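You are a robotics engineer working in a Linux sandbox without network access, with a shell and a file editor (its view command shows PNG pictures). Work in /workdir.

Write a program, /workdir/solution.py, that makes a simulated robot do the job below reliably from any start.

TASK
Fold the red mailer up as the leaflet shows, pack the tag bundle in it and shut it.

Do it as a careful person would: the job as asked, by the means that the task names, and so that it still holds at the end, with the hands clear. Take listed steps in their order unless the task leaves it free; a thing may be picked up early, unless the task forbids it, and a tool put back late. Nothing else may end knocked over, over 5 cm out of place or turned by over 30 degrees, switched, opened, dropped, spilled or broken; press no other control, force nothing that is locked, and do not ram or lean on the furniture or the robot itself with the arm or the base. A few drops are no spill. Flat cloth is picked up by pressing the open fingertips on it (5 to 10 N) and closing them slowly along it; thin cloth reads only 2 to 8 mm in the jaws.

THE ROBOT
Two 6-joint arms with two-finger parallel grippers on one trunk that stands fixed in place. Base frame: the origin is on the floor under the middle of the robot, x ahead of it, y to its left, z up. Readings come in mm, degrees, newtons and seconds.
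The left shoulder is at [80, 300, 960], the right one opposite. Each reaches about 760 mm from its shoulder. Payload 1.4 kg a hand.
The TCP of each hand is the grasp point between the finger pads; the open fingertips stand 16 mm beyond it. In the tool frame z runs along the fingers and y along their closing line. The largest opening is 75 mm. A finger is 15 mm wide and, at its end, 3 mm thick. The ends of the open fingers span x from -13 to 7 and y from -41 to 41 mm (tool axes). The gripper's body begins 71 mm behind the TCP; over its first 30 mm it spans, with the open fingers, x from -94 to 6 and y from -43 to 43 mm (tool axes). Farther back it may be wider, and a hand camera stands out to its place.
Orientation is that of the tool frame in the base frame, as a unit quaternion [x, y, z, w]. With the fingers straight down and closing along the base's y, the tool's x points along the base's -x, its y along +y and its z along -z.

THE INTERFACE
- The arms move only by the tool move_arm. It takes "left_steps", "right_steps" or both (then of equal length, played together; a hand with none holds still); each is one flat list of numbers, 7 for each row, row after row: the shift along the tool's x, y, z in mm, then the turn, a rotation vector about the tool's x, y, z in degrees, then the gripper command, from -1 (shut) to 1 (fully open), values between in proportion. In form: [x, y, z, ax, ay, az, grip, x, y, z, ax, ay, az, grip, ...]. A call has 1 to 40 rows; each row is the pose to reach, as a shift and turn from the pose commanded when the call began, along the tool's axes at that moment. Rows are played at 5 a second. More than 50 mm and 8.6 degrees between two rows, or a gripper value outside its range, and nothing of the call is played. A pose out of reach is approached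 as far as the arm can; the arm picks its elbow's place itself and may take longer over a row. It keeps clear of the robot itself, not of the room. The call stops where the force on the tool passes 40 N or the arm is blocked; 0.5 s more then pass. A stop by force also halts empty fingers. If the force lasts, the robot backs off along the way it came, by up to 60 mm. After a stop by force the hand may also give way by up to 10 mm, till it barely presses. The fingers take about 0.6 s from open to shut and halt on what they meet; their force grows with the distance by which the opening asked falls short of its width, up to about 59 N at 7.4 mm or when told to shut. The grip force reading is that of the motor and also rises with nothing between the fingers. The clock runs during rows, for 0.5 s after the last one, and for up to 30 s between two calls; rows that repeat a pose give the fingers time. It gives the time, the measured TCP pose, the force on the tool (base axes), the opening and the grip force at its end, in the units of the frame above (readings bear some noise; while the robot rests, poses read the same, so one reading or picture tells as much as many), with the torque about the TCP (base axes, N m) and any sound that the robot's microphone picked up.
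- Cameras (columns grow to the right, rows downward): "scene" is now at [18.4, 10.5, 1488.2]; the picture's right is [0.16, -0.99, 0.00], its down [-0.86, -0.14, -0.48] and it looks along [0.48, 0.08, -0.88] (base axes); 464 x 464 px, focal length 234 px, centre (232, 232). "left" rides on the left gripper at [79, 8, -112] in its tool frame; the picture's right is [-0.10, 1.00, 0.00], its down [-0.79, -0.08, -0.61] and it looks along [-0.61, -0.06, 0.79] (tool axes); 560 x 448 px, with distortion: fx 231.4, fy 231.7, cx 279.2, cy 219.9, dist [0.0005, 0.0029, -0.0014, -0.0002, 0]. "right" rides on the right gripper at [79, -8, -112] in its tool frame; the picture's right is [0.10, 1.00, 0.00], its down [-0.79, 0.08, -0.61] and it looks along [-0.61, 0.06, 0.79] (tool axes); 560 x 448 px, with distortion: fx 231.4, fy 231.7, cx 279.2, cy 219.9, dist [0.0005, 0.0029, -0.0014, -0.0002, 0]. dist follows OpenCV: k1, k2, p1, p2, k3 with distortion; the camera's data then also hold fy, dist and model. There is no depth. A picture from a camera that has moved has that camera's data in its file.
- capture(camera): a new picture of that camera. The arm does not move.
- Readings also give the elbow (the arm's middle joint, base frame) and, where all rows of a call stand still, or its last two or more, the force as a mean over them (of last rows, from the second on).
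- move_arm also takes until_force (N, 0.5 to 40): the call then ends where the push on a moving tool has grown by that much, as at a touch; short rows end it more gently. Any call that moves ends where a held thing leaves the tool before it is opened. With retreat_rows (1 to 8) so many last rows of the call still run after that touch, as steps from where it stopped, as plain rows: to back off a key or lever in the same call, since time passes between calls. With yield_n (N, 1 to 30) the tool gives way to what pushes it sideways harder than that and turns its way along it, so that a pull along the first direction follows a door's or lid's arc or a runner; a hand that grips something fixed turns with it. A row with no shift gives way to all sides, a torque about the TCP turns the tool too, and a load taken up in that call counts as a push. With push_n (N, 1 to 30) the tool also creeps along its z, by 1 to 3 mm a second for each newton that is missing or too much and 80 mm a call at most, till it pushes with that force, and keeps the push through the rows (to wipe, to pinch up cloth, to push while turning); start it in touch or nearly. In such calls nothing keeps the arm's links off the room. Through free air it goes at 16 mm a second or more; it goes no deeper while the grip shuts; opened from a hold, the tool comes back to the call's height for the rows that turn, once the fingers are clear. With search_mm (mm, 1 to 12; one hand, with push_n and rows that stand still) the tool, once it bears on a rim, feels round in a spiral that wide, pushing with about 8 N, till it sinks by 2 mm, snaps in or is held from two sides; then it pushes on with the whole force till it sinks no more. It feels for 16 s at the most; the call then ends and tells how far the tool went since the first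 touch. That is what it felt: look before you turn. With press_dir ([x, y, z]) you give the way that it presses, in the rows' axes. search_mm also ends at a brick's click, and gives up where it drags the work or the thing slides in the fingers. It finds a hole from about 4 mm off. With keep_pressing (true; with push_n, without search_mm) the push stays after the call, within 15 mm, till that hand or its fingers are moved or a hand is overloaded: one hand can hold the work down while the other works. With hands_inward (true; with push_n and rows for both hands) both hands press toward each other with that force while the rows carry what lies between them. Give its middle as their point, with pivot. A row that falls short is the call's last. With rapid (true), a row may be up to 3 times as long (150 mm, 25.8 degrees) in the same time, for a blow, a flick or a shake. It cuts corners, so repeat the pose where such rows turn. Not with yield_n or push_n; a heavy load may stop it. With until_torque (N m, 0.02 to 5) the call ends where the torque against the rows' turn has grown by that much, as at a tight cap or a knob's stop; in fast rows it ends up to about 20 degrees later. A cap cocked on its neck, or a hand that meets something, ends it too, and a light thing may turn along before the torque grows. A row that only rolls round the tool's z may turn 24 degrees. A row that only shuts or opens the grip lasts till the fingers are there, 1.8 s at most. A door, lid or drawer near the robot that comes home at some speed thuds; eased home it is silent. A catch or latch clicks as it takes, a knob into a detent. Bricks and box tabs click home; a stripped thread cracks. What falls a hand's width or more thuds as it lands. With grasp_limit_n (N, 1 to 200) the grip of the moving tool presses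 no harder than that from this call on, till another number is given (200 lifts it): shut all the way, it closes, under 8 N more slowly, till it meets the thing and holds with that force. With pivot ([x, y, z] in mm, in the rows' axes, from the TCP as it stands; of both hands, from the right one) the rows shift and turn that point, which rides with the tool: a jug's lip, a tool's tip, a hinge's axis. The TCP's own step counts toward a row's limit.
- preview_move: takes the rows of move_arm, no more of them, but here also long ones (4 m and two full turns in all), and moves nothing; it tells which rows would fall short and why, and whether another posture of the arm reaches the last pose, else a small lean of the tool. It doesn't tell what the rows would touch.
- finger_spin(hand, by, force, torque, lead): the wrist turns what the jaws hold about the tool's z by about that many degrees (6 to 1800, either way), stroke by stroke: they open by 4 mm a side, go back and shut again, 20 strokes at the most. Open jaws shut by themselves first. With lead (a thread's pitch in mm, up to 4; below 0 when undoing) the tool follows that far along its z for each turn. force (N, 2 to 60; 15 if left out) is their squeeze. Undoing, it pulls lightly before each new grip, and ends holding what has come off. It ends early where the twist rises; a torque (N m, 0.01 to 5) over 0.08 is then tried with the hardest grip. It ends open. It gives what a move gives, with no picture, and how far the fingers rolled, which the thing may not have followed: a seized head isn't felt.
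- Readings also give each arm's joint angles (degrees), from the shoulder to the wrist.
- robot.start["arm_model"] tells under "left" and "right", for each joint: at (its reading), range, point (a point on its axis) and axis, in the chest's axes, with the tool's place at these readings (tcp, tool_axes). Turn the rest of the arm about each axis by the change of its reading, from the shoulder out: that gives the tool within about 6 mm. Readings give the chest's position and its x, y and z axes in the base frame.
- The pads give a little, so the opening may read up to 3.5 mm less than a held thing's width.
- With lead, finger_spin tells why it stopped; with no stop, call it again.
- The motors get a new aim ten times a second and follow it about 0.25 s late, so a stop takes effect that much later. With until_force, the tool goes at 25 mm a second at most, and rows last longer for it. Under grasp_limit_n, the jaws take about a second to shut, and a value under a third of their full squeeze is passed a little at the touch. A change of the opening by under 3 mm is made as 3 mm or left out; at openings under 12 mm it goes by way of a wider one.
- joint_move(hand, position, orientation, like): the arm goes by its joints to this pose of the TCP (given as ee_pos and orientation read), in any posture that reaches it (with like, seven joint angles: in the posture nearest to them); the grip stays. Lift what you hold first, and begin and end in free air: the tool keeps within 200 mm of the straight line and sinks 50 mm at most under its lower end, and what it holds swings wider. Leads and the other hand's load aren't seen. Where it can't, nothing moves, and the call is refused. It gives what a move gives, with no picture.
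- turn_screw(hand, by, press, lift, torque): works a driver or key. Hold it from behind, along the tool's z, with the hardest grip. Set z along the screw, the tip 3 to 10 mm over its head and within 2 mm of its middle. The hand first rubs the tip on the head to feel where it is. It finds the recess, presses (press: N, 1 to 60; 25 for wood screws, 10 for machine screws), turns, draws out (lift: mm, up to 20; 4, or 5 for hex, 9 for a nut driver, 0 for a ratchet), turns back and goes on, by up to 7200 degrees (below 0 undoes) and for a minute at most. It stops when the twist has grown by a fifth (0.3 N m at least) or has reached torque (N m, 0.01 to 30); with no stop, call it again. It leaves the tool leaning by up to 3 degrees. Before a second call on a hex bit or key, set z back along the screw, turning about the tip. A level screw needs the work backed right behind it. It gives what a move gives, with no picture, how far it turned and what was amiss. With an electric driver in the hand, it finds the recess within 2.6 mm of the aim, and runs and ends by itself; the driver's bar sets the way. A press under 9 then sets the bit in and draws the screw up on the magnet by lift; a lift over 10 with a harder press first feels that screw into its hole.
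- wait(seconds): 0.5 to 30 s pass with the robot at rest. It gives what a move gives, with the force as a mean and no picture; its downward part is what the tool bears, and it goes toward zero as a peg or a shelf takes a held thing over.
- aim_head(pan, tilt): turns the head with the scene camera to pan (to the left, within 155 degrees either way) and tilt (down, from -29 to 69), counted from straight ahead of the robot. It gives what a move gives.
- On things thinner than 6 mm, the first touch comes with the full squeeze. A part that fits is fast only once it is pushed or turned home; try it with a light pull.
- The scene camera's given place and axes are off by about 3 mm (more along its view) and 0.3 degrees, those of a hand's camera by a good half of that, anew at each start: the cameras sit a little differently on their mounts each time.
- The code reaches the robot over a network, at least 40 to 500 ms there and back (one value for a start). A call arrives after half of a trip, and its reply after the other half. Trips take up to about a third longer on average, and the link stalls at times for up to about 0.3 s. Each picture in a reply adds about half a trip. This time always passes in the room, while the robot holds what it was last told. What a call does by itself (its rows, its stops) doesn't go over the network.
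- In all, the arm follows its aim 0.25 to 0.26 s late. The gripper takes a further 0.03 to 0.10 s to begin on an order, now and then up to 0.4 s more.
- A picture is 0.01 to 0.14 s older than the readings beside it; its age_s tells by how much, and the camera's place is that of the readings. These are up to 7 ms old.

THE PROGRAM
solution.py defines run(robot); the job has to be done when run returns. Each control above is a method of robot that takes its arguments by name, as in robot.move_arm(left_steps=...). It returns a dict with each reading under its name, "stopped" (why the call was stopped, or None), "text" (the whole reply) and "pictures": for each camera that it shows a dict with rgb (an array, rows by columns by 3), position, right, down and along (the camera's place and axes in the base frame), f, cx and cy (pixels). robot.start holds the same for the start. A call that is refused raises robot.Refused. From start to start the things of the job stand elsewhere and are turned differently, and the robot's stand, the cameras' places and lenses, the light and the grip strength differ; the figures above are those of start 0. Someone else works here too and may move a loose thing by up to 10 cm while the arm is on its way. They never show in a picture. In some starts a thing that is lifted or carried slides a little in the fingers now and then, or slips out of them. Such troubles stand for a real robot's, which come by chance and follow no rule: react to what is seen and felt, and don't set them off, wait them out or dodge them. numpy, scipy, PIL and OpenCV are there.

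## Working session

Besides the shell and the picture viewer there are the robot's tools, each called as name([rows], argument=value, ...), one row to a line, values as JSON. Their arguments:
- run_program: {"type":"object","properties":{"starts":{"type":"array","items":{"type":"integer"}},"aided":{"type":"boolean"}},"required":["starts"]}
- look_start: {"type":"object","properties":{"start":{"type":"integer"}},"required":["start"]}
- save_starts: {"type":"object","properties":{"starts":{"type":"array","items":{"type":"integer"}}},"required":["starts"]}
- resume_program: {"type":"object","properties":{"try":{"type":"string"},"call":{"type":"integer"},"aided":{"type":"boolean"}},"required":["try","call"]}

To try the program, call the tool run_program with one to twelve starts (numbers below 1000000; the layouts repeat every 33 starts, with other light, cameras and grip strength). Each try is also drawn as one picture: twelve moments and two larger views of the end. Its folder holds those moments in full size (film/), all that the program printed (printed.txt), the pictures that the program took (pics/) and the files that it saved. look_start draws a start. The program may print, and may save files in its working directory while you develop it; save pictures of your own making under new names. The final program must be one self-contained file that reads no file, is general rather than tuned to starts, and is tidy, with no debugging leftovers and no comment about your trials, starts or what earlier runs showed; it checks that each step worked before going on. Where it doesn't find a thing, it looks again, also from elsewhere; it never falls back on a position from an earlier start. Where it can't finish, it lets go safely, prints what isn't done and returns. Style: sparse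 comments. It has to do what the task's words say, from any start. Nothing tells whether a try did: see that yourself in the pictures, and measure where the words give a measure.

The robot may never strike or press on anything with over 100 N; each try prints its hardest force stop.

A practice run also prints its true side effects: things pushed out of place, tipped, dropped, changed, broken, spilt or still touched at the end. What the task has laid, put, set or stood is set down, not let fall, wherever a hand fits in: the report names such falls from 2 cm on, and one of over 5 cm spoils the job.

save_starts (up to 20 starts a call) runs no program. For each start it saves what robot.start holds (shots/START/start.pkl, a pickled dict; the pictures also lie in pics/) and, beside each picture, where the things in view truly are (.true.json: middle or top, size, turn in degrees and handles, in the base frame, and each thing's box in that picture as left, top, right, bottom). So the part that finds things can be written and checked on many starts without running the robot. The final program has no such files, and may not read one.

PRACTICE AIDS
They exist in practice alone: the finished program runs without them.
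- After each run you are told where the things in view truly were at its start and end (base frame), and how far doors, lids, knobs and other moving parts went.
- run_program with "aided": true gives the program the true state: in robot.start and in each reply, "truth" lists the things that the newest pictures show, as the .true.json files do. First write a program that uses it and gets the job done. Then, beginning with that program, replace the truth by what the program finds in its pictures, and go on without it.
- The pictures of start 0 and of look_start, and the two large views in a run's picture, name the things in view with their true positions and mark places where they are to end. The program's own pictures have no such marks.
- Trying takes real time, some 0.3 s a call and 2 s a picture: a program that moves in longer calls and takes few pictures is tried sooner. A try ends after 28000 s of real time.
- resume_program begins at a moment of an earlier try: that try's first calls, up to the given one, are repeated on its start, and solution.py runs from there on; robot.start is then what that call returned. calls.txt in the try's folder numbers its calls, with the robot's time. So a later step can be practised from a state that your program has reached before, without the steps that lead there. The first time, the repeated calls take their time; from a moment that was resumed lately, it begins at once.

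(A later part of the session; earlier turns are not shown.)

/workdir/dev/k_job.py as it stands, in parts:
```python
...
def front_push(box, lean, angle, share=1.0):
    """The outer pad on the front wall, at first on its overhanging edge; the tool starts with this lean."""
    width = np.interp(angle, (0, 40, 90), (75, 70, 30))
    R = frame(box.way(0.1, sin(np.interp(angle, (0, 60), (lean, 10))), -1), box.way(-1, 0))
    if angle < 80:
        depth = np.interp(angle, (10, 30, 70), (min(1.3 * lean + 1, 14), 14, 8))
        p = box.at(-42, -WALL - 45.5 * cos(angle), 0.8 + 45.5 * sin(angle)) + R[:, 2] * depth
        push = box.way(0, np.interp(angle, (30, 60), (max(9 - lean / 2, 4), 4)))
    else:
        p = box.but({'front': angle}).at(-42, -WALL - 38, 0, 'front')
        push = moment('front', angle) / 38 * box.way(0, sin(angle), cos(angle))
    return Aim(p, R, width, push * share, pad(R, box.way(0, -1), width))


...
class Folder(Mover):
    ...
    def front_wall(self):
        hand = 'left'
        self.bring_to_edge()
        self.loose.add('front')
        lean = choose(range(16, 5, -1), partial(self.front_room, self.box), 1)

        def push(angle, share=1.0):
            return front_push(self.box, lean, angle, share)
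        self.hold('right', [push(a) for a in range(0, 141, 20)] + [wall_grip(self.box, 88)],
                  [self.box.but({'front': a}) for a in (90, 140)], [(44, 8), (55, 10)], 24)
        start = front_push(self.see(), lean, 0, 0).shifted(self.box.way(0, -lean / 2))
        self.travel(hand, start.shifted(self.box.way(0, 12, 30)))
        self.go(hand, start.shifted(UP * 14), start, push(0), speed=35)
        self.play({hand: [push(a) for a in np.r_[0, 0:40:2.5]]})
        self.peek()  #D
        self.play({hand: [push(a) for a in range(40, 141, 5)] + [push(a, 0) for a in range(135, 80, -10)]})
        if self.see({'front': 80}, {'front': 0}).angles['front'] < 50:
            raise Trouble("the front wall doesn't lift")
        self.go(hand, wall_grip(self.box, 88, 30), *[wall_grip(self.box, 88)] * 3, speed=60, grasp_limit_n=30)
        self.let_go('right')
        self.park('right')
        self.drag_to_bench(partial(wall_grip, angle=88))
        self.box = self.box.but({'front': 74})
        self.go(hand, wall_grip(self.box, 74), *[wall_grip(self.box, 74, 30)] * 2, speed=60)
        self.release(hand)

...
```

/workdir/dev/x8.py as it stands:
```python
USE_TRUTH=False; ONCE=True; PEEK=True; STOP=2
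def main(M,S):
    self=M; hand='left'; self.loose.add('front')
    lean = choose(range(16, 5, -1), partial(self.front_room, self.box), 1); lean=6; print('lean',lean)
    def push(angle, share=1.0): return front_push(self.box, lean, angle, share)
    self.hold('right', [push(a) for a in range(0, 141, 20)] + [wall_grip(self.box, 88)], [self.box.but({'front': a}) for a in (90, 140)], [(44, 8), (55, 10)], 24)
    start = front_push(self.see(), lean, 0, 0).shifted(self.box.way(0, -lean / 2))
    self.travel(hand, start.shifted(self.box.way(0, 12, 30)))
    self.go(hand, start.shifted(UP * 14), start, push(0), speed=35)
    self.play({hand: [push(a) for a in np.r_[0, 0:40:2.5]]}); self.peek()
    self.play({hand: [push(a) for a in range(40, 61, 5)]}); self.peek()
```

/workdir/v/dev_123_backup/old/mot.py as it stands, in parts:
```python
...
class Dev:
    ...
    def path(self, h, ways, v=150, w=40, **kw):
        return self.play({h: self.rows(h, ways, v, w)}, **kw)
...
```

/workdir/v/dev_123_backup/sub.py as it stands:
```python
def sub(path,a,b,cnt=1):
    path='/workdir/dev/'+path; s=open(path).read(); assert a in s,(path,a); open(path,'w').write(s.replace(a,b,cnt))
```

resume_program(try="106_start24", call=135, aided=true)

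```text
start 24: the program ran to its end; ended at 255 s after 15 calls; force stops 0; side effects: tag mailer is still touched; tag mailer front is still touched; picture: runs/135_start24/film.png
truly, at the start (base frame, mm): red mailer middle [335.0, 23.0, 741.0], turned -57.0 degrees; tag bundle middle [492.0, -140.0, 751.0], turned -151.0 degrees; red mailer inside top [339.0, 25.0, 742.0], turned -57.0 degrees; red mailer left back ear middle [338.0, 142.0, 741.0], turned to 0.0 degrees (shut 90.0, open 0.0); red mailer left lid wing middle [402.0, 174.0, 741.0], turned to 0.0 degrees (shut 90.0, open 0.0); red mailer left outer wall middle [278.0, 110.0, 741.0], turned to -0.0 degrees (shut 90.0, open 0.0); red mailer left wall top middle [263.0, 131.0, 741.0], turned to -0.0 degrees (shut 90.0, open 0.0); red mailer left inner wall middle [250.0, 152.0, 741.0], turned to -0.0 degrees (shut 90.0, open 0.0); red mailer back wall middle [393.0, 61.0, 741.0], turned to -0.0 degrees (shut 90.0, open 0.0); red mailer lid middle [450.0, 99.0, 741.0], turned to -0.0 degrees (shut 90.0, open 0.0); red mailer tuck flap middle [505.0, 135.0, 741.0], turned to -0.0 degrees (shut 90.0, open 0.0); red mailer left front ear middle [225.0, 67.0, 741.0], turned to -0.0 degrees (shut 90.0, open 0.0); red mailer front wall middle [278.0, -15.0, 741.0], turned to 0.0 degrees (shut 90.0, open 0.0); red mailer right lid wing middle [501.0, 25.0, 741.0], turned to 0.0 degrees (shut 90.0, open 0.0); red mailer right back ear middle [446.0, -22.0, 741.0], turned to 0.0 degrees (shut 90.0, open 0.0); red mailer right outer wall middle [393.0, -64.0, 741.0], turned to -0.0 degrees (shut 90.0, open 0.0)
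truly, at the end (base frame, mm): red mailer middle [319.0, 103.0, 741.0], turned -85.0 degrees; tag bundle middle [578.0, -229.0, 751.0], turned -180.0 degrees; red mailer inside top [323.0, 103.0, 742.0], turned -85.0 degrees; red mailer right outer wall middle [329.0, -1.0, 741.0], turned to 0.0 degrees (shut 90.0, open 0.0); red mailer front wall middle [256.0, 97.0, 756.0], turned to 41.8 degrees (shut 90.0, open 0.0); red mailer right back ear middle [385.0, 11.0, 760.0], turned to -1.0 degrees (shut 90.0, open 0.0); red mailer right wall top middle [331.0, -27.0, 741.0], turned to 0.3 degrees (shut 90.0, open 0.0); red mailer left front ear middle [248.0, 194.0, 756.0], turned to 0.9 degrees (shut 90.0, open 0.0); red mailer right front ear middle [266.0, -1.0, 755.0], turned to 0.0 degrees (shut 90.0, open 0.0); red mailer back wall middle [376.0, 108.0, 762.0], turned to 60.6 degrees (shut 90.0, open 0.0); red mailer right inner wall middle [333.0, -52.0, 741.0], turned to 0.3 degrees (shut 90.0, open 0.0); red mailer left outer wall middle [309.0, 207.0, 741.0], turned to 0.2 degrees (shut 90.0, open 0.0); red mailer right lid wing middle [428.0, 23.0, 815.0], turned to -0.5 degrees (shut 90.0, open 0.0); red mailer left wall top middle [307.0, 232.0, 741.0], turned to 0.2 degrees (shut 90.0, open 0.0); red mailer lid middle [419.0, 112.0, 814.0], turned to -15.0 degrees (shut 90.0, open 0.0); red mailer left back ear middle [366.0, 205.0, 760.0], turned to -1.0 degrees (shut 90.0, open 0.0)
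truly, parts that move: red mailer left back ear turns from 90 (shut) to 0 (open) degrees: 0 at the start, -1 to 0 on the way, -1 at the end; red mailer left lid wing turns from 90 (shut) to 0 (open) degrees: 0 at the start, 0 to 0.1 on the way, 0.1 at the end; red mailer left outer wall turns from 90 (shut) to 0 (open) degrees: -0 at the start, -0 to 0.6 on the way, 0.2 at the end; red mailer left wall top turns from 90 (shut) to 0 (open) degrees: -0 at the start, -0 to 0.2 on the way, 0.2 at the end; red mailer left inner wall turns from 90 (shut) to 0 (open) degrees: -0 at the start, -0 to -0 on the way, 0 at the end; red mailer back wall turns from 90 (shut) to 0 (open) degrees: -0 at the start, -0 to 66.5 on the way, 60.6 at the end; red mailer lid turns from 90 (shut) to 0 (open) degrees: -0 at the start, -15 to -0 on the way, -15 at the end; red mailer tuck flap turns from 90 (shut) to 0 (open) degrees: -0 at the start, -0 to 1.4 on the way, 1.4 at the end
```

```bash
cd /workdir && cat runs/135_start24/out.txt; ls runs/135_start24/pics
```

```text
lean 6
 138 hold sr [307.  97. -80.] e[ 0.5 -0.5 -0.2] 0.92/423 front=1 back=66 lid=-13
 142 main sr [306.  98. -79.] e[-0.3 -0.5 -0. ] 0.91/364 front=1 back=61 lid=-14
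147    main l at[-46.8 -83.7  15.1] err[-6.  -3.4 -0.7] push[1.  6.1 3.7] F[1.4 4.7 4.3] w72.4
        [313. 101. -81.] front=23 back=61 lid=-15
150    main l at[-46.4 -68.8  29.7] err[-5.4 -1.6 -1.2] push[1.3 3.3 5.6] F[0.5 1.9 3.9] w54.6
        [319. 103. -85.] front=42 back=61 lid=-15
== end call 150 t=254 cpu=1
164_scene.json
164_scene.png
166_scene.json
166_scene.png
167_right.json
167_right.png
170_scene.json
170_scene.png
171_right.json
171_right.png
175_scene.json
175_scene.png
176_left.json
176_left.png
178_scene.json
178_scene.png
179_left.json
179_left.png
```

```bash
cd /workdir && sed -i 's/\[(44, 8), (55, 10)\], 24)/[(40, 22), (55, 10)], 24)/' dev/k_job.py dev/x8.py && python3 - <<'E'
import sys; sys.path.insert(0,'/workdir/dev')
from sub import sub
sub('k_job.py', "depth = np.interp(angle, (10, 30, 70), (min(1.3 * lean + 1, 14), 14, 8))", "depth = np.interp(angle, (30, 70), (min(1.3 * lean + 1, 14), 8))")
sub('k_job.py', "np.interp(angle, (30, 60), (max(9 - lean / 2, 4), 4))", "np.interp(angle, (25, 50), (max(9 - lean / 2, 4), 4))")
E
cat dev/x4.py; cat > dev/x9.py <<'E'
USE_TRUTH=False; PEEK=True; STOP=2
E
./mk.sh dev/x9.py runs/106_start24/state2.pk
```

```text
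USE_TRUTH=False; ONCE=False; PEEK=False; STOP=5
def main(M,S):
    M.loose|={'front'}; M.see()
    print('left:',M.work())
```

resume_program(try="106_start24", call=135, aided=true)

```text
start 24: the program ran to its end; ended at 281 s after 24 calls; force stops 0; side effects: none; picture: runs/136_start24/film.png
truly, at the start (base frame, mm): red mailer middle [335.0, 23.0, 741.0], turned -57.0 degrees; tag bundle middle [492.0, -140.0, 751.0], turned -151.0 degrees; red mailer inside top [339.0, 25.0, 742.0], turned -57.0 degrees; red mailer left back ear middle [338.0, 142.0, 741.0], turned to 0.0 degrees (shut 90.0, open 0.0); red mailer left lid wing middle [402.0, 174.0, 741.0], turned to 0.0 degrees (shut 90.0, open 0.0); red mailer left outer wall middle [278.0, 110.0, 741.0], turned to -0.0 degrees (shut 90.0, open 0.0); red mailer left wall top middle [263.0, 131.0, 741.0], turned to -0.0 degrees (shut 90.0, open 0.0); red mailer left inner wall middle [250.0, 152.0, 741.0], turned to -0.0 degrees (shut 90.0, open 0.0); red mailer back wall middle [393.0, 61.0, 741.0], turned to -0.0 degrees (shut 90.0, open 0.0); red mailer lid middle [450.0, 99.0, 741.0], turned to -0.0 degrees (shut 90.0, open 0.0); red mailer tuck flap middle [505.0, 135.0, 741.0], turned to -0.0 degrees (shut 90.0, open 0.0); red mailer left front ear middle [225.0, 67.0, 741.0], turned to -0.0 degrees (shut 90.0, open 0.0); red mailer front wall middle [278.0, -15.0, 741.0], turned to 0.0 degrees (shut 90.0, open 0.0); red mailer right lid wing middle [501.0, 25.0, 741.0], turned to 0.0 degrees (shut 90.0, open 0.0); red mailer right back ear middle [446.0, -22.0, 741.0], turned to 0.0 degrees (shut 90.0, open 0.0); red mailer right outer wall middle [393.0, -64.0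, 741.0], turned to -0.0 degrees (shut 90.0, open 0.0)
truly, at the end (base frame, mm): red mailer middle [411.0, 76.0, 741.0], turned -89.0 degrees; tag bundle middle [578.0, -229.0, 751.0], turned -180.0 degrees; red mailer inside top [415.0, 76.0, 742.0], turned -89.0 degrees; red mailer left inner wall middle [408.0, 231.0, 741.0], turned to 0.0 degrees (shut 90.0, open 0.0); red mailer left front ear middle [354.0, 173.0, 761.0], turned to -1.2 degrees (shut 90.0, open 0.0); red mailer left wall top middle [408.0, 206.0, 741.0], turned to 0.2 degrees (shut 90.0, open 0.0); red mailer left outer wall middle [409.0, 180.0, 741.0], turned to 0.2 degrees (shut 90.0, open 0.0); red mailer left back ear middle [466.0, 175.0, 760.0], turned to -1.0 degrees (shut 90.0, open 0.0); red mailer left lid wing middle [510.0, 168.0, 815.0], turned to 0.1 degrees (shut 90.0, open 0.0)
truly, parts that move: red mailer left back ear turns from 90 (shut) to 0 (open) degrees: 0 at the start, -1 to 0 on the way, -1 at the end; red mailer left lid wing turns from 90 (shut) to 0 (open) degrees: 0 at the start, 0 to 0.1 on the way, 0.1 at the end; red mailer left outer wall turns from 90 (shut) to 0 (open) degrees: -0 at the start, -0 to 0.6 on the way, 0.2 at the end; red mailer left wall top turns from 90 (shut) to 0 (open) degrees: -0 at the start, -0 to 0.2 on the way, 0.2 at the end; red mailer left inner wall turns from 90 (shut) to 0 (open) degrees: -0 at the start, -0 to -0 on the way, 0 at the end; red mailer back wall turns from 90 (shut) to 0 (open) degrees: -0 at the start, -0 to 66.5 on the way, 60.9 at the end; red mailer lid turns from 90 (shut) to 0 (open) degrees: -0 at the start, -14.9 to -0 on the way, -14.9 at the end; red mailer tuck flap turns from 90 (shut) to 0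 (open) degrees: -0 at the start, -0 to 1.4 on the way, 1.4 at the end
```

```bash
cd /workdir && cat runs/136_start24/out.txt
```

```text
== 2 front wall call 135 t=233 cpu=0
 138 hold sr [307.  97. -80.] e[ 0.6 -0.6 -0.1] 0.92/423 front=1 back=66 lid=-13
 142 front_wall sr [306.  98. -79.] e[-0.4 -0.7  0. ] 0.92/365 front=1 back=61 lid=-14
147    front_wall l at[-45.1 -82.3  18.3] err[-4.1 -1.6 -0.7] push[0.7 4.9 3.8] F[0.8 2.9 4. ] w72.1
        [312. 101. -80.] front=30 back=62 lid=-15
 151 front_wall slr [312. 100. -83.] e[-0.  -0.6 -0.3] 0.91/429 front=75 back=61 lid=-14
 159 attempt s [408.  75. -88.] e[ 0.5 -0.2  0.1] 0.90/320 front=76? back=60? lid=-14?
left: []
== end call 159 t=281 cpu=2
```

```bash
cd /workdir && python3 final.py && cp solution.py v/final_137.py && rm -rf v/dev_137_backup && mkdir v/dev_137_backup && cp dev/[a-m]_*.py v/dev_137_backup/ && wc solution.py && diff v/final_123.py solution.py | grep -c '^[<>]'
```

```text
unused local lift_side a
2108 lines; longest 139 ; over 140: 0
  2108  13392 107181 solution.py
108
```

run_program(starts=[2706,2710,2730,2733,2739,2743,2763,2766,2784,2785,2792,2801])

```text
start 2706: the program ran to its end; ended at 825 s after 410 calls; force stops 0; side effects: none; picture: runs/137_start2706/film.png
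truly, at the start (base frame, mm): red mailer middle [353.0, 194.0, 741.0], turned -73.0 degrees; tag bundle middle [480.0, -62.0, 751.0], turned -123.0 degrees; red mailer inside top [357.0, 195.0, 742.0], turned -73.0 degrees; red mailer left wall top middle [316.0, 319.0, 741.0], turned to -0.0 degrees (shut 90.0, open 0.0); red mailer left inner wall middle [308.0, 343.0, 741.0], turned to 0.0 degrees (shut 90.0, open 0.0); red mailer left outer wall middle [323.0, 294.0, 741.0], turned to -0.0 degrees (shut 90.0, open 0.0); red mailer left back ear middle [390.0, 307.0, 741.0], turned to 0.0 degrees (shut 90.0, open 0.0); red mailer left front ear middle [260.0, 268.0, 741.0], turned to -0.0 degrees (shut 90.0, open 0.0); red mailer left lid wing middle [461.0, 320.0, 741.0], turned to 0.0 degrees (shut 90.0, open 0.0); red mailer back wall middle [420.0, 214.0, 741.0], turned to -0.0 degrees (shut 90.0, open 0.0); red mailer front wall middle [287.0, 174.0, 741.0], turned to 0.0 degrees (shut 90.0, open 0.0); red mailer lid middle [485.0, 234.0, 741.0], turned to -0.0 degrees (shut 90.0, open 0.0); red mailer tuck flap middle [548.0, 252.0, 741.0], turned to -0.0 degrees (shut 90.0, open 0.0); red mailer right outer wall middle [383.0, 94.0, 741.0], turned to -0.0 degrees (shut 90.0, open 0.0); red mailer right back ear middle [446.0, 120.0, 741.0], turned to 0.0 degrees (shut 90.0, open 0.0); red mailer right front ear middle [317.0, 81.0, 741.0], turned to -0.0 degrees (shut 90.0, open 0.0)
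truly, at the end (base frame, mm): red mailer inside top [402.0, 76.0, 742.0], turned -88.0 degrees; red mailer left wall top middle [396.0, 155.0, 788.0], turned to 93.4 degrees (shut 90.0, open 0.0); red mailer left outer wall middle [396.0, 157.0, 765.0], turned to 89.4 degrees (shut 90.0, open 0.0); red mailer left lid wing middle [395.0, 149.0, 769.0], turned to 88.7 degrees (shut 90.0, open 0.0); red mailer left inner wall middle [396.0, 152.0, 765.0], turned to 85.7 degrees (shut 90.0, open 0.0)
truly, parts that move: red mailer left wall top turns from 90 (shut) to 0 (open) degrees: -0 at the start, -0 to 102.9 on the way, 93.4 at the end; red mailer left inner wall turns from 90 (shut) to 0 (open) degrees: 0 at the start, 0 to 109.7 on the way, 85.7 at the end; red mailer left outer wall turns from 90 (shut) to 0 (open) degrees: -0 at the start, -0.1 to 90.6 on the way, 89.4 at the end; red mailer left back ear turns from 90 (shut) to 0 (open) degrees: 0 at the start, -4 to 92.1 on the way, 89.4 at the end; red mailer left front ear turns from 90 (shut) to 0 (open) degrees: -0 at the start, -0.9 to 95.1 on the way, 89.4 at the end; red mailer left lid wing turns from 90 (shut) to 0 (open) degrees: 0 at the start, 0 to 156.7 on the way, 88.7 at the end; red mailer back wall turns from 90 (shut) to 0 (open) degrees: -0 at the start, -0 to 140.5 on the way, 91.4 at the end; red mailer front wall turns from 90 (shut) to 0 (open) degrees: 0 at the start, 0 to 89.7 on the way, 89.1 at the end
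The mailer is packed and shut.

start 2710: the program did not end by itself; ended at 50 s after 20 calls; force stops 0; side effects: none; picture: runs/137_start2710/film.png
truly, at the start (base frame, mm): red mailer middle [420.0, 75.0, 741.0], turned 64.0 degrees; tag bundle middle [427.0, -107.0, 751.0], turned -152.0 degrees; red mailer inside top [416.0, 77.0, 742.0], turned 64.0 degrees; red mailer right lid wing middle [335.0, 217.0, 741.0], turned to 0.0 degrees (shut 90.0, open 0.0); red mailer right back ear middle [403.0, 193.0, 741.0], turned to 0.0 degrees (shut 90.0, open 0.0); red mailer lid middle [296.0, 137.0, 741.0], turned to -0.0 degrees (shut 90.0, open 0.0); red mailer back wall middle [357.0, 106.0, 741.0], turned to -0.0 degrees (shut 90.0, open 0.0); red mailer left inner wall middle [351.0, -64.0, 741.0], turned to 0.0 degrees (shut 90.0, open 0.0); red mailer tuck flap middle [238.0, 166.0, 741.0], turned to -0.0 degrees (shut 90.0, open 0.0); red mailer left wall top middle [362.0, -41.0, 741.0], turned to -0.0 degrees (shut 90.0, open 0.0); red mailer right outer wall middle [466.0, 169.0, 741.0], turned to -0.0 degrees (shut 90.0, open 0.0); red mailer right wall top middle [478.0, 192.0, 741.0], turned to -0.0 degrees (shut 90.0, open 0.0); red mailer left outer wall middle [373.0, -18.0, 741.0], turned to -0.0 degrees (shut 90.0, open 0.0); red mailer right inner wall middle [489.0, 215.0, 741.0], turned to -0.0 degrees (shut 90.0, open 0.0); red mailer left back ear middle [316.0, 18.0, 741.0], turned to 0.0 degrees (shut 90.0, open 0.0); red mailer left front ear middle [437.0, -42.0, 741.0], turned to -0.0 degrees (shut 90.0, open 0.0)
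truly, at the end (base frame, mm): red mailer middle [420.0, 75.0, 741.0], turned 64.0 degrees; tag bundle middle [427.0, -107.0, 751.0], turned -152.0 degrees; red mailer inside top [416.0, 77.0, 742.0], turned 64.0 degrees; red mailer right lid wing middle [335.0, 217.0, 741.0], turned to 0.0 degrees (shut 90.0, open 0.0); red mailer tuck flap middle [238.0, 166.0, 741.0], turned to -0.0 degrees (shut 90.0, open 0.0); red mailer right back ear middle [403.0, 193.0, 741.0], turned to 0.0 degrees (shut 90.0, open 0.0); red mailer lid middle [296.0, 137.0, 741.0], turned to -0.0 degrees (shut 90.0, open 0.0); red mailer right inner wall middle [489.0, 215.0, 741.0], turned to -0.0 degrees (shut 90.0, open 0.0); red mailer right wall top middle [478.0, 192.0, 741.0], turned to -0.0 degrees (shut 90.0, open 0.0)
truly, parts that move: red mailer right lid wing turns from 90 (shut) to 0 (open) degrees: 0 at the start, 0 to 0 on the way, 0 at the end; red mailer right back ear turns from 90 (shut) to 0 (open) degrees: 0 at the start, 0 to 0 on the way, 0 at the end; red mailer lid turns from 90 (shut) to 0 (open) degrees: -0 at the start, -0 to -0 on the way, -0 at the end; red mailer back wall turns from 90 (shut) to 0 (open) degrees: -0 at the start, -0 to -0 on the way, -0 at the end; red mailer left inner wall turns from 90 (shut) to 0 (open) degrees: 0 at the start, 0 to 0 on the way, 0 at the end; red mailer tuck flap turns from 90 (shut) to 0 (open) degrees: -0 at the start, -0 to -0 on the way, -0 at the end; red mailer left wall top turns from 90 (shut) to 0 (open) degrees: -0 at the start, -0 to -0 on the way, -0 at the end; red mailer right outer wall turns from 90 (shut) to 0 (open) degrees: -0 at the start, -0 to -0 on the way, -0 at the end

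start 2730: the program ran to its end; ended at 862 s after 421 calls; force stops 1, the hardest at 44 N; side effects: none; picture: runs/137_start2730/film.png
truly, at the start (base frame, mm): red mailer middle [335.0, 23.0, 741.0], turned -57.0 degrees; tag bundle middle [492.0, -140.0, 751.0], turned -151.0 degrees; red mailer inside top [339.0, 25.0, 742.0], turned -57.0 degrees; red mailer left outer wall middle [278.0, 110.0, 741.0], turned to -0.0 degrees (shut 90.0, open 0.0); red mailer left wall top middle [263.0, 131.0, 741.0], turned to -0.0 degrees (shut 90.0, open 0.0); red mailer left front ear middle [225.0, 67.0, 741.0], turned to -0.0 degrees (shut 90.0, open 0.0); red mailer left inner wall middle [250.0, 152.0, 741.0], turned to -0.0 degrees (shut 90.0, open 0.0); red mailer left back ear middle [338.0, 142.0, 741.0], turned to 0.0 degrees (shut 90.0, open 0.0); red mailer front wall middle [278.0, -15.0, 741.0], turned to 0.0 degrees (shut 90.0, open 0.0); red mailer back wall middle [393.0, 61.0, 741.0], turned to -0.0 degrees (shut 90.0, open 0.0); red mailer right front ear middle [333.0, -96.0, 741.0], turned to -0.0 degrees (shut 90.0, open 0.0); red mailer left lid wing middle [402.0, 174.0, 741.0], turned to 0.0 degrees (shut 90.0, open 0.0); red mailer right wall top middle [407.0, -86.0, 741.0], turned to -0.0 degrees (shut 90.0, open 0.0); red mailer right outer wall middle [393.0, -64.0, 741.0], turned to -0.0 degrees (shut 90.0, open 0.0); red mailer right inner wall middle [421.0, -107.0, 741.0], turned to 0.0 degrees (shut 90.0, open 0.0); red mailer lid middle [450.0, 99.0, 741.0], turned to -0.0 degrees (shut 90.0, open 0.0)
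truly, at the end (base frame, mm): red mailer inside top [417.0, 75.0, 742.0], turned -86.0 degrees; red mailer left wall top middle [408.0, 153.0, 788.0], turned to 92.8 degrees (shut 90.0, open 0.0); red mailer left outer wall middle [408.0, 156.0, 765.0], turned to 89.4 degrees (shut 90.0, open 0.0); red mailer left inner wall middle [408.0, 151.0, 765.0], turned to 86.3 degrees (shut 90.0, open 0.0); red mailer left lid wing middle [408.0, 146.0, 769.0], turned to 93.1 degrees (shut 90.0, open 0.0)
truly, parts that move: red mailer left outer wall turns from 90 (shut) to 0 (open) degrees: -0 at the start, -0.1 to 90.6 on the way, 89.4 at the end; red mailer left wall top turns from 90 (shut) to 0 (open) degrees: -0 at the start, -0 to 103 on the way, 92.8 at the end; red mailer left front ear turns from 90 (shut) to 0 (open) degrees: -0 at the start, -0.3 to 95.3 on the way, 89.4 at the end; red mailer left inner wall turns from 90 (shut) to 0 (open) degrees: -0 at the start, -0 to 110.5 on the way, 86.3 at the end; red mailer left back ear turns from 90 (shut) to 0 (open) degrees: 0 at the start, -2.4 to 95.7 on the way, 89.4 at the end; red mailer front wall turns from 90 (shut) to 0 (open) degrees: 0 at the start, -4.8 to 90.3 on the way, 89.1 at the end; red mailer back wall turns from 90 (shut) to 0 (open) degrees: -0 at the start, -0 to 139.2 on the way, 91.4 at the end; red mailer right front ear turns from 90 (shut) to 0 (open) degrees: -0 at the start, -0.3 to 90.4 on the way, 89.4 at the end
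Trouble: the arm stopped: stopped in row 6 (left hand): the force on the tool passed its limit at 44 N (the readings are from after the stop); the commanded pose is now the measured one
The mailer is packed and shut.

start 2733: the program ran to its end; ended at 533 s after 320 calls; force stops 0; side effects: none; picture: runs/137_start2733/film.png
truly, at the start (base frame, mm): red mailer middle [359.0, 238.0, 741.0], turned -46.0 degrees; tag bundle middle [430.0, -114.0, 751.0], turned 21.0 degrees; red mailer inside top [362.0, 241.0, 742.0], turned -46.0 degrees; red mailer left outer wall middle [287.0, 314.0, 741.0], turned to -0.0 degrees (shut 90.0, open 0.0); red mailer left wall top middle [269.0, 332.0, 741.0], turned to -0.0 degrees (shut 90.0, open 0.0); red mailer left front ear middle [243.0, 262.0, 741.0], turned to -0.0 degrees (shut 90.0, open 0.0); red mailer left back ear middle [341.0, 356.0, 741.0], turned to 0.0 degrees (shut 90.0, open 0.0); red mailer front wall middle [309.0, 190.0, 741.0], turned to 0.0 degrees (shut 90.0, open 0.0); red mailer back wall middle [409.0, 286.0, 741.0], turned to -0.0 degrees (shut 90.0, open 0.0); red mailer left inner wall middle [252.0, 351.0, 741.0], turned to -0.0 degrees (shut 90.0, open 0.0); red mailer left lid wing middle [398.0, 399.0, 741.0], turned to 0.0 degrees (shut 90.0, open 0.0); red mailer lid middle [459.0, 333.0, 741.0], turned to -0.0 degrees (shut 90.0, open 0.0); red mailer right outer wall middle [431.0, 163.0, 741.0], turned to -0.0 degrees (shut 90.0, open 0.0); red mailer right front ear middle [378.0, 121.0, 741.0], turned to -0.0 degrees (shut 90.0, open 0.0); red mailer right back ear middle [476.0, 214.0, 741.0], turned to 0.0 degrees (shut 90.0, open 0.0); red mailer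 right wall top middle [449.0, 144.0, 741.0], turned to -0.0 degrees (shut 90.0, open 0.0)
truly, at the end (base frame, mm): red mailer middle [437.0, 77.0, 741.0], turned -91.0 degrees; tag bundle middle [419.0, -97.0, 751.0], turned 89.0 degrees; red mailer inside top [441.0, 77.0, 742.0], turned -91.0 degrees; red mailer left lid wing middle [490.0, 166.0, 834.0], turned to 0.2 degrees (shut 90.0, open 0.0); red mailer left wall top middle [438.0, 156.0, 788.0], turned to 85.6 degrees (shut 90.0, open 0.0); red mailer left front ear middle [411.0, 156.0, 763.0], turned to 89.4 degrees (shut 90.0, open 0.0); red mailer left outer wall middle [438.0, 158.0, 765.0], turned to 89.4 degrees (shut 90.0, open 0.0)
truly, parts that move: red mailer left outer wall turns from 90 (shut) to 0 (open) degrees: -0 at the start, -0 to 90.6 on the way, 89.4 at the end; red mailer left wall top turns from 90 (shut) to 0 (open) degrees: -0 at the start, -0 to 102.6 on the way, 85.6 at the end; red mailer left front ear turns from 90 (shut) to 0 (open) degrees: -0 at the start, -0 to 99 on the way, 89.4 at the end; red mailer left back ear turns from 90 (shut) to 0 (open) degrees: 0 at the start, -5.1 to 96.9 on the way, 89.4 at the end; red mailer front wall turns from 90 (shut) to 0 (open) degrees: 0 at the start, 0 to 135.5 on the way, 89.3 at the end; red mailer back wall turns from 90 (shut) to 0 (open) degrees: -0 at the start, -0 to 141 on the way, 89.2 at the end; red mailer left inner wall turns from 90 (shut) to 0 (open) degrees: -0 at the start, -0 to 112.2 on the way, 93.5 at the end; red mailer left lid wing turns from 90 (shut) to 0 (open) degrees: 0 at the start, 0 to 0.2 on the way, 0.2 at the end
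Trouble: the right arm doesn't reach into the box
Trouble: the right arm doesn't reach into the box
Trouble: the right arm doesn't reach into the box
Trouble: the right arm doesn't reach into the box
Not done: packing the tag bundle, right wing, left wing, shutting the lid

start 2739: the program ran to its end; ended at 873 s after 457 calls; force stops 0; side effects: none; picture: runs/137_start2739/film.png
truly, at the start (base frame, mm): red mailer middle [353.0, 194.0, 741.0], turned -73.0 degrees; tag bundle middle [480.0, -62.0, 751.0], turned -123.0 degrees; red mailer inside top [357.0, 195.0, 742.0], turned -73.0 degrees; red mailer left front ear middle [260.0, 268.0, 741.0], turned to -0.0 degrees (shut 90.0, open 0.0); red mailer left outer wall middle [323.0, 294.0, 741.0], turned to -0.0 degrees (shut 90.0, open 0.0); red mailer left wall top middle [316.0, 319.0, 741.0], turned to -0.0 degrees (shut 90.0, open 0.0); red mailer left inner wall middle [308.0, 343.0, 741.0], turned to 0.0 degrees (shut 90.0, open 0.0); red mailer front wall middle [287.0, 174.0, 741.0], turned to 0.0 degrees (shut 90.0, open 0.0); red mailer left back ear middle [390.0, 307.0, 741.0], turned to 0.0 degrees (shut 90.0, open 0.0); red mailer back wall middle [420.0, 214.0, 741.0], turned to -0.0 degrees (shut 90.0, open 0.0); red mailer left lid wing middle [461.0, 320.0, 741.0], turned to 0.0 degrees (shut 90.0, open 0.0); red mailer right front ear middle [317.0, 81.0, 741.0], turned to -0.0 degrees (shut 90.0, open 0.0); red mailer lid middle [485.0, 234.0, 741.0], turned to -0.0 degrees (shut 90.0, open 0.0); red mailer right outer wall middle [383.0, 94.0, 741.0], turned to -0.0 degrees (shut 90.0, open 0.0); red mailer right back ear middle [446.0, 120.0, 741.0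], turned to 0.0 degrees (shut 90.0, open 0.0); red mailer right wall top middle [391.0, 69.0, 741.0], turned to -0.0 degrees (shut 90.0, open 0.0)
truly, at the end (base frame, mm): red mailer inside top [408.0, 77.0, 742.0], turned -85.0 degrees; red mailer left wall top middle [397.0, 155.0, 788.0], turned to 92.2 degrees (shut 90.0, open 0.0); red mailer left outer wall middle [397.0, 158.0, 765.0], turned to 89.4 degrees (shut 90.0, open 0.0); red mailer left inner wall middle [398.0, 153.0, 765.0], turned to 86.9 degrees (shut 90.0, open 0.0); red mailer left lid wing middle [397.0, 149.0, 769.0], turned to 90.8 degrees (shut 90.0, open 0.0)
truly, parts that move: red mailer left front ear turns from 90 (shut) to 0 (open) degrees: -0 at the start, -1.3 to 96 on the way, 89.4 at the end; red mailer left outer wall turns from 90 (shut) to 0 (open) degrees: -0 at the start, -0.1 to 90.6 on the way, 89.4 at the end; red mailer left wall top turns from 90 (shut) to 0 (open) degrees: -0 at the start, -0 to 103.2 on the way, 92.2 at the end; red mailer left inner wall turns from 90 (shut) to 0 (open) degrees: 0 at the start, 0 to 111.2 on the way, 86.9 at the end; red mailer front wall turns from 90 (shut) to 0 (open) degrees: 0 at the start, 0 to 91.9 on the way, 89.1 at the end; red mailer left back ear turns from 90 (shut) to 0 (open) degrees: 0 at the start, -5.8 to 94 on the way, 89.4 at the end; red mailer back wall turns from 90 (shut) to 0 (open) degrees: -0 at the start, -0 to 141.4 on the way, 91.4 at the end; red mailer left lid wing turns from 90 (shut) to 0 (open) degrees: 0 at the start, -0.2 to 157.9 on the way, 90.8 at the end
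The mailer is packed and shut.

start 2743: the program ran to its end; ended at 1052 s after 561 calls; force stops 1, the hardest at 55 N; side effects: none; picture: runs/137_start2743/film.png
truly, at the start (base frame, mm): red mailer middle [420.0, 75.0, 741.0], turned 64.0 degrees; tag bundle middle [427.0, -107.0, 751.0], turned -152.0 degrees; red mailer inside top [416.0, 77.0, 742.0], turned 64.0 degrees; red mailer right lid wing middle [335.0, 217.0, 741.0], turned to 0.0 degrees (shut 90.0, open 0.0); red mailer right back ear middle [403.0, 193.0, 741.0], turned to 0.0 degrees (shut 90.0, open 0.0); red mailer lid middle [296.0, 137.0, 741.0], turned to -0.0 degrees (shut 90.0, open 0.0); red mailer back wall middle [357.0, 106.0, 741.0], turned to -0.0 degrees (shut 90.0, open 0.0); red mailer tuck flap middle [238.0, 166.0, 741.0], turned to -0.0 degrees (shut 90.0, open 0.0); red mailer right outer wall middle [466.0, 169.0, 741.0], turned to -0.0 degrees (shut 90.0, open 0.0); red mailer right wall top middle [478.0, 192.0, 741.0], turned to -0.0 degrees (shut 90.0, open 0.0); red mailer right inner wall middle [489.0, 215.0, 741.0], turned to -0.0 degrees (shut 90.0, open 0.0); red mailer left lid wing middle [255.0, 57.0, 741.0], turned to 0.0 degrees (shut 90.0, open 0.0); red mailer left back ear middle [316.0, 18.0, 741.0], turned to 0.0 degrees (shut 90.0, open 0.0); red mailer right front ear middle [524.0, 133.0, 741.0], turned to -0.0 degrees (shut 90.0, open 0.0); red mailer front wall middle [482.0, 45.0, 741.0], turned to 0.0 degrees (shut 90.0, open 0.0); red mailer left outer wall middle [373.0, -18.0, 741.0], turned to -0.0 degrees (shut 90.0, open 0.0)
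truly, at the end (base frame, mm): red mailer inside top [402.0, 80.0, 742.0], turned -87.0 degrees; red mailer left wall top middle [394.0, 159.0, 788.0], turned to 92.7 degrees (shut 90.0, open 0.0); red mailer left outer wall middle [394.0, 161.0, 765.0], turned to 89.4 degrees (shut 90.0, open 0.0); red mailer left lid wing middle [394.0, 153.0, 769.0], turned to 88.7 degrees (shut 90.0, open 0.0); red mailer left inner wall middle [394.0, 156.0, 765.0], turned to 86.4 degrees (shut 90.0, open 0.0)
truly, parts that move: red mailer right lid wing turns from 90 (shut) to 0 (open) degrees: 0 at the start, -0.5 to 159.7 on the way, 91 at the end; red mailer right back ear turns from 90 (shut) to 0 (open) degrees: 0 at the start, -4.1 to 90.3 on the way, 90 at the end; red mailer lid turns from 90 (shut) to 0 (open) degrees: -0 at the start, -44.8 to 91.2 on the way, 91.2 at the end; red mailer back wall turns from 90 (shut) to 0 (open) degrees: -0 at the start, -0 to 140.3 on the way, 91.4 at the end; red mailer tuck flap turns from 90 (shut) to 0 (open) degrees: -0 at the start, -0 to 132 on the way, 88.3 at the end; red mailer right outer wall turns from 90 (shut) to 0 (open) degrees: -0 at the start, -3.1 to 90.6 on the way, 89.4 at the end; red mailer right wall top turns from 90 (shut) to 0 (open) degrees: -0 at the start, -0 to 97.6 on the way, 92.7 at the end; red mailer right inner wall turns from 90 (shut) to 0 (open) degrees: -0 at the start, -1.1 to 112.8 on the way, 86.4 at the end
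Trouble: the arm stopped: out of reach
Trouble: the arm stopped: stopped in row 7 (left hand): the force on the tool passed its limit at 55 N (the readings are from after the stop); the commanded pose is now the measured one
The mailer is packed and shut.

start 2763: the program ran to its end; ended at 902 s after 436 calls; force stops 1, the hardest at 40 N; side effects: none; picture: runs/137_start2763/film.png
truly, at the start (base frame, mm): red mailer middle [335.0, 23.0, 741.0], turned -57.0 degrees; tag bundle middle [492.0, -140.0, 751.0], turned -151.0 degrees; red mailer inside top [339.0, 25.0, 742.0], turned -57.0 degrees; red mailer left back ear middle [338.0, 142.0, 741.0], turned to 0.0 degrees (shut 90.0, open 0.0); red mailer left outer wall middle [278.0, 110.0, 741.0], turned to -0.0 degrees (shut 90.0, open 0.0); red mailer left wall top middle [263.0, 131.0, 741.0], turned to -0.0 degrees (shut 90.0, open 0.0); red mailer left inner wall middle [250.0, 152.0, 741.0], turned to -0.0 degrees (shut 90.0, open 0.0); red mailer right front ear middle [333.0, -96.0, 741.0], turned to -0.0 degrees (shut 90.0, open 0.0); red mailer right inner wall middle [421.0, -107.0, 741.0], turned to 0.0 degrees (shut 90.0, open 0.0); red mailer right wall top middle [407.0, -86.0, 741.0], turned to -0.0 degrees (shut 90.0, open 0.0); red mailer left lid wing middle [402.0, 174.0, 741.0], turned to 0.0 degrees (shut 90.0, open 0.0); red mailer right outer wall middle [393.0, -64.0, 741.0], turned to -0.0 degrees (shut 90.0, open 0.0); red mailer left front ear middle [225.0, 67.0, 741.0], turned to -0.0 degrees (shut 90.0, open 0.0); red mailer back wall middle [393.0, 61.0, 741.0], turned to -0.0 degrees (shut 90.0, open 0.0); red mailer lid middle [450.0, 99.0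, 741.0], turned to -0.0 degrees (shut 90.0, open 0.0); red mailer front wall middle [278.0, -15.0, 741.0], turned to 0.0 degrees (shut 90.0, open 0.0)
truly, at the end (base frame, mm): red mailer inside top [405.0, 76.0, 742.0], turned -87.0 degrees; red mailer left wall top middle [396.0, 154.0, 788.0], turned to 93.1 degrees (shut 90.0, open 0.0); red mailer left outer wall middle [396.0, 157.0, 765.0], turned to 89.4 degrees (shut 90.0, open 0.0); red mailer left inner wall middle [397.0, 152.0, 765.0], turned to 86.0 degrees (shut 90.0, open 0.0); red mailer left lid wing middle [396.0, 148.0, 769.0], turned to 91.2 degrees (shut 90.0, open 0.0)
truly, parts that move: red mailer left back ear turns from 90 (shut) to 0 (open) degrees: 0 at the start, -3.4 to 93.8 on the way, 89.4 at the end; red mailer left outer wall turns from 90 (shut) to 0 (open) degrees: -0 at the start, -0.1 to 90.6 on the way, 89.4 at the end; red mailer left wall top turns from 90 (shut) to 0 (open) degrees: -0 at the start, -0 to 103.1 on the way, 93.1 at the end; red mailer left inner wall turns from 90 (shut) to 0 (open) degrees: -0 at the start, -0 to 109.6 on the way, 86 at the end; red mailer right front ear turns from 90 (shut) to 0 (open) degrees: -0 at the start, -0.8 to 90.2 on the way, 89.9 at the end; red mailer right inner wall turns from 90 (shut) to 0 (open) degrees: 0 at the start, 0 to 110.6 on the way, 86.3 at the end; red mailer right wall top turns from 90 (shut) to 0 (open) degrees: -0 at the start, -0.4 to 103 on the way, 92.8 at the end; red mailer left lid wing turns from 90 (shut) to 0 (open) degrees: 0 at the start, 0 to 160.4 on the way, 91.2 at the end
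Trouble: the arm stopped: stopped in row 9 (right hand): the force on the tool passed its limit at 40 N (the readings are from after the stop); the commanded pose is now the measured one
The mailer is packed and shut.

start 2766: the program ran to its end; ended at 722 s after 391 calls; force stops 0; side effects: none; picture: runs/137_start2766/film.png
truly, at the start (base frame, mm): red mailer middle [359.0, 238.0, 741.0], turned -46.0 degrees; tag bundle middle [430.0, -114.0, 751.0], turned 21.0 degrees; red mailer inside top [362.0, 241.0, 742.0], turned -46.0 degrees; red mailer left front ear middle [243.0, 262.0, 741.0], turned to -0.0 degrees (shut 90.0, open 0.0); red mailer left outer wall middle [287.0, 314.0, 741.0], turned to -0.0 degrees (shut 90.0, open 0.0); red mailer left wall top middle [269.0, 332.0, 741.0], turned to -0.0 degrees (shut 90.0, open 0.0); red mailer front wall middle [309.0, 190.0, 741.0], turned to 0.0 degrees (shut 90.0, open 0.0); red mailer left inner wall middle [252.0, 351.0, 741.0], turned to -0.0 degrees (shut 90.0, open 0.0); red mailer left back ear middle [341.0, 356.0, 741.0], turned to 0.0 degrees (shut 90.0, open 0.0); red mailer back wall middle [409.0, 286.0, 741.0], turned to -0.0 degrees (shut 90.0, open 0.0); red mailer right front ear middle [378.0, 121.0, 741.0], turned to -0.0 degrees (shut 90.0, open 0.0); red mailer right outer wall middle [431.0, 163.0, 741.0], turned to -0.0 degrees (shut 90.0, open 0.0); red mailer left lid wing middle [398.0, 399.0, 741.0], turned to 0.0 degrees (shut 90.0, open 0.0); red mailer lid middle [459.0, 333.0, 741.0], turned to -0.0 degrees (shut 90.0, open 0.0); red mailer right back ear middle [476.0, 214.0, 741.0], turned to 0.0 degrees (shut 90.0, open 0.0); red mailer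 right wall top middle [449.0, 144.0, 741.0], turned to -0.0 degrees (shut 90.0, open 0.0)
truly, at the end (base frame, mm): red mailer inside top [414.0, 79.0, 742.0], turned -85.0 degrees; red mailer left wall top middle [403.0, 157.0, 788.0], turned to 92.6 degrees (shut 90.0, open 0.0); red mailer left outer wall middle [402.0, 159.0, 765.0], turned to 89.4 degrees (shut 90.0, open 0.0); red mailer left inner wall middle [403.0, 154.0, 765.0], turned to 86.5 degrees (shut 90.0, open 0.0); red mailer left lid wing middle [403.0, 151.0, 769.0], turned to 88.7 degrees (shut 90.0, open 0.0)
truly, parts that move: red mailer left front ear turns from 90 (shut) to 0 (open) degrees: -0 at the start, -0.4 to 95.6 on the way, 89.4 at the end; red mailer left outer wall turns from 90 (shut) to 0 (open) degrees: -0 at the start, -0.1 to 90.5 on the way, 89.4 at the end; red mailer left wall top turns from 90 (shut) to 0 (open) degrees: -0 at the start, -0.1 to 103.4 on the way, 92.6 at the end; red mailer front wall turns from 90 (shut) to 0 (open) degrees: 0 at the start, 0 to 89.5 on the way, 89.2 at the end; red mailer left inner wall turns from 90 (shut) to 0 (open) degrees: -0 at the start, -0 to 111 on the way, 86.5 at the end; red mailer left back ear turns from 90 (shut) to 0 (open) degrees: 0 at the start, -3.5 to 96.7 on the way, 89.4 at the end; red mailer back wall turns from 90 (shut) to 0 (open) degrees: -0 at the start, -0 to 139.9 on the way, 91.2 at the end; red mailer right front ear turns from 90 (shut) to 0 (open) degrees: -0 at the start, -0.4 to 90.6 on the way, 89.8 at the end
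The mailer is packed and shut.

start 2784: the program ran to its end; ended at 734 s after 400 calls; force stops 0; side effects: none; picture: runs/137_start2784/film.png
truly, at the start (base frame, mm): red mailer middle [384.0, 73.0, 741.0], turned -112.0 degrees; tag bundle middle [504.0, -100.0, 753.0], turned 5.0 degrees; red mailer inside top [387.0, 71.0, 742.0], turned -112.0 degrees; red mailer left front ear middle [358.0, 189.0, 741.0], turned to 0.0 degrees (shut 90.0, open 0.0); red mailer left inner wall middle [442.0, 217.0, 741.0], turned to 0.0 degrees (shut 90.0, open 0.0); red mailer left wall top middle [432.0, 193.0, 741.0], turned to -0.0 degrees (shut 90.0, open 0.0); red mailer left outer wall middle [423.0, 169.0, 741.0], turned to -0.0 degrees (shut 90.0, open 0.0); red mailer left back ear middle [483.0, 138.0, 741.0], turned to 0.0 degrees (shut 90.0, open 0.0); red mailer front wall middle [320.0, 98.0, 741.0], turned to 0.0 degrees (shut 90.0, open 0.0); red mailer back wall middle [448.0, 47.0, 741.0], turned to -0.0 degrees (shut 90.0, open 0.0); red mailer left lid wing middle [546.0, 103.0, 741.0], turned to 0.0 degrees (shut 90.0, open 0.0); red mailer right front ear middle [284.0, 7.0, 741.0], turned to -0.0 degrees (shut 90.0, open 0.0); red mailer lid middle [512.0, 21.0, 741.0], turned to -0.0 degrees (shut 90.0, open 0.0); red mailer right outer wall middle [345.0, -24.0, 741.0], turned to -0.0 degrees (shut 90.0, open 0.0); red mailer right back ear middle [410.0, -43.0, 741.0], turned to -0.0 degrees (shut 90.0, open 0.0); red mailer right wall top middle [335.0, -48.0, 741.0], turned to -0.0 degrees (shut 90.0, open 0.0)
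truly, at the end (base frame, mm): red mailer inside top [406.0, 80.0, 742.0], turned -86.0 degrees; red mailer left wall top middle [396.0, 158.0, 788.0], turned to 93.0 degrees (shut 90.0, open 0.0); red mailer left outer wall middle [396.0, 160.0, 765.0], turned to 89.4 degrees (shut 90.0, open 0.0); red mailer left inner wall middle [397.0, 155.0, 765.0], turned to 86.1 degrees (shut 90.0, open 0.0); red mailer left lid wing middle [396.0, 152.0, 769.0], turned to 90.2 degrees (shut 90.0, open 0.0)
truly, parts that move: red mailer left front ear turns from 90 (shut) to 0 (open) degrees: 0 at the start, -1.2 to 94.1 on the way, 89.4 at the end; red mailer left inner wall turns from 90 (shut) to 0 (open) degrees: 0 at the start, 0 to 110.6 on the way, 86.1 at the end; red mailer left wall top turns from 90 (shut) to 0 (open) degrees: -0 at the start, -0 to 102.8 on the way, 93 at the end; red mailer left outer wall turns from 90 (shut) to 0 (open) degrees: -0 at the start, -0.1 to 90.6 on the way, 89.4 at the end; red mailer left back ear turns from 90 (shut) to 0 (open) degrees: 0 at the start, -3.2 to 90.9 on the way, 89.4 at the end; red mailer front wall turns from 90 (shut) to 0 (open) degrees: 0 at the start, 0 to 90.2 on the way, 89.2 at the end; red mailer back wall turns from 90 (shut) to 0 (open) degrees: -0 at the start, -0 to 139.8 on the way, 91.3 at the end; red mailer left lid wing turns from 90 (shut) to 0 (open) degrees: 0 at the start, -0.1 to 156.1 on the way, 90.2 at the end
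The mailer is packed and shut.

start 2785: the program ran to its end; ended at 601 s after 310 calls; force stops 0; side effects: none; picture: runs/137_start2785/film.png
truly, at the start (base frame, mm): red mailer middle [482.0, 44.0, 741.0], turned -93.0 degrees; tag bundle middle [500.0, -129.0, 753.0], turned -62.0 degrees; red mailer inside top [486.0, 44.0, 742.0], turned -93.0 degrees; red mailer left front ear middle [419.0, 145.0, 741.0], turned to -0.0 degrees (shut 90.0, open 0.0); red mailer right front ear middle [409.0, -50.0, 741.0], turned to -0.0 degrees (shut 90.0, open 0.0); red mailer right inner wall middle [474.0, -111.0, 741.0], turned to 0.0 degrees (shut 90.0, open 0.0); red mailer front wall middle [413.0, 48.0, 741.0], turned to -0.0 degrees (shut 90.0, open 0.0); red mailer right wall top middle [475.0, -86.0, 741.0], turned to -0.0 degrees (shut 90.0, open 0.0); red mailer right outer wall middle [477.0, -60.0, 741.0], turned to -0.0 degrees (shut 90.0, open 0.0); red mailer left outer wall middle [487.0, 149.0, 741.0], turned to -0.0 degrees (shut 90.0, open 0.0); red mailer left wall top middle [488.0, 174.0, 741.0], turned to -0.0 degrees (shut 90.0, open 0.0); red mailer left inner wall middle [490.0, 200.0, 741.0], turned to -0.0 degrees (shut 90.0, open 0.0); red mailer right back ear middle [545.0, -57.0, 741.0], turned to 0.0 degrees (shut 90.0, open 0.0); red mailer left back ear middle [554.0, 139.0, 741.0], turned to 0.0 degrees (shut 90.0, open 0.0); red mailer back wall middle [551.0, 41.0, 741.0], turned to 0.0 degrees (shut 90.0, open 0.0); red mailer right lid wing middle [616.0, -52.0, 741.0], turned to 0.0 degrees (shut 90.0, open 0.0)
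truly, at the end (base frame, mm): red mailer middle [411.0, 75.0, 741.0], turned -91.0 degrees; tag bundle middle [392.0, -97.0, 751.0], turned -91.0 degrees; red mailer inside top [415.0, 75.0, 742.0], turned -91.0 degrees; red mailer left lid wing middle [462.0, 164.0, 834.0], turned to 0.1 degrees (shut 90.0, open 0.0); red mailer left wall top middle [411.0, 154.0, 788.0], turned to 85.4 degrees (shut 90.0, open 0.0); red mailer left front ear middle [385.0, 154.0, 763.0], turned to 89.4 degrees (shut 90.0, open 0.0); red mailer left outer wall middle [411.0, 156.0, 765.0], turned to 89.4 degrees (shut 90.0, open 0.0); red mailer left inner wall middle [411.0, 151.0, 766.0], turned to 93.7 degrees (shut 90.0, open 0.0); red mailer left back ear middle [438.0, 153.0, 763.0], turned to 89.4 degrees (shut 90.0, open 0.0)
truly, parts that move: red mailer left front ear turns from 90 (shut) to 0 (open) degrees: -0 at the start, -1.2 to 95.4 on the way, 89.4 at the end; red mailer right front ear turns from 90 (shut) to 0 (open) degrees: -0 at the start, -1.2 to 90.3 on the way, 90.3 at the end; red mailer right inner wall turns from 90 (shut) to 0 (open) degrees: 0 at the start, 0 to 112.1 on the way, 86.2 at the end; red mailer front wall turns from 90 (shut) to 0 (open) degrees: -0 at the start, -0 to 90.6 on the way, 89.4 at the end; red mailer right wall top turns from 90 (shut) to 0 (open) degrees: -0 at the start, -0.1 to 103.5 on the way, 92.9 at the end; red mailer right outer wall turns from 90 (shut) to 0 (open) degrees: -0 at the start, -7.7 to 90.6 on the way, 89.4 at the end; red mailer left outer wall turns from 90 (shut) to 0 (open) degrees: -0 at the start, -0.1 to 90.6 on the way, 89.4 at the end; red mailer left wall top turns from 90 (shut) to 0 (open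) degrees: -0 at the start, -0 to 102.7 on the way, 85.4 at the end
Trouble: the right arm doesn't reach into the box
Trouble: the right arm doesn't reach into the box
Trouble: the right arm doesn't reach into the box
Trouble: the right arm doesn't reach into the box
Not done: packing the tag bundle, right wing, left wing, shutting the lid

start 2792: the program ran to its end; ended at 903 s after 435 calls; force stops 1, the hardest at 40 N; side effects: none; picture: runs/137_start2792/film.png
truly, at the start (base frame, mm): red mailer middle [564.0, 176.0, 741.0], turned 66.0 degrees; tag bundle middle [598.0, -95.0, 751.0], turned 145.0 degrees; red mailer inside top [560.0, 178.0, 742.0], turned 66.0 degrees; red mailer tuck flap middle [379.0, 261.0, 741.0], turned to -0.0 degrees (shut 90.0, open 0.0); red mailer right lid wing middle [474.0, 315.0, 741.0], turned to 0.0 degrees (shut 90.0, open 0.0); red mailer lid middle [438.0, 233.0, 741.0], turned to -0.0 degrees (shut 90.0, open 0.0)
truly, at the end (base frame, mm): 
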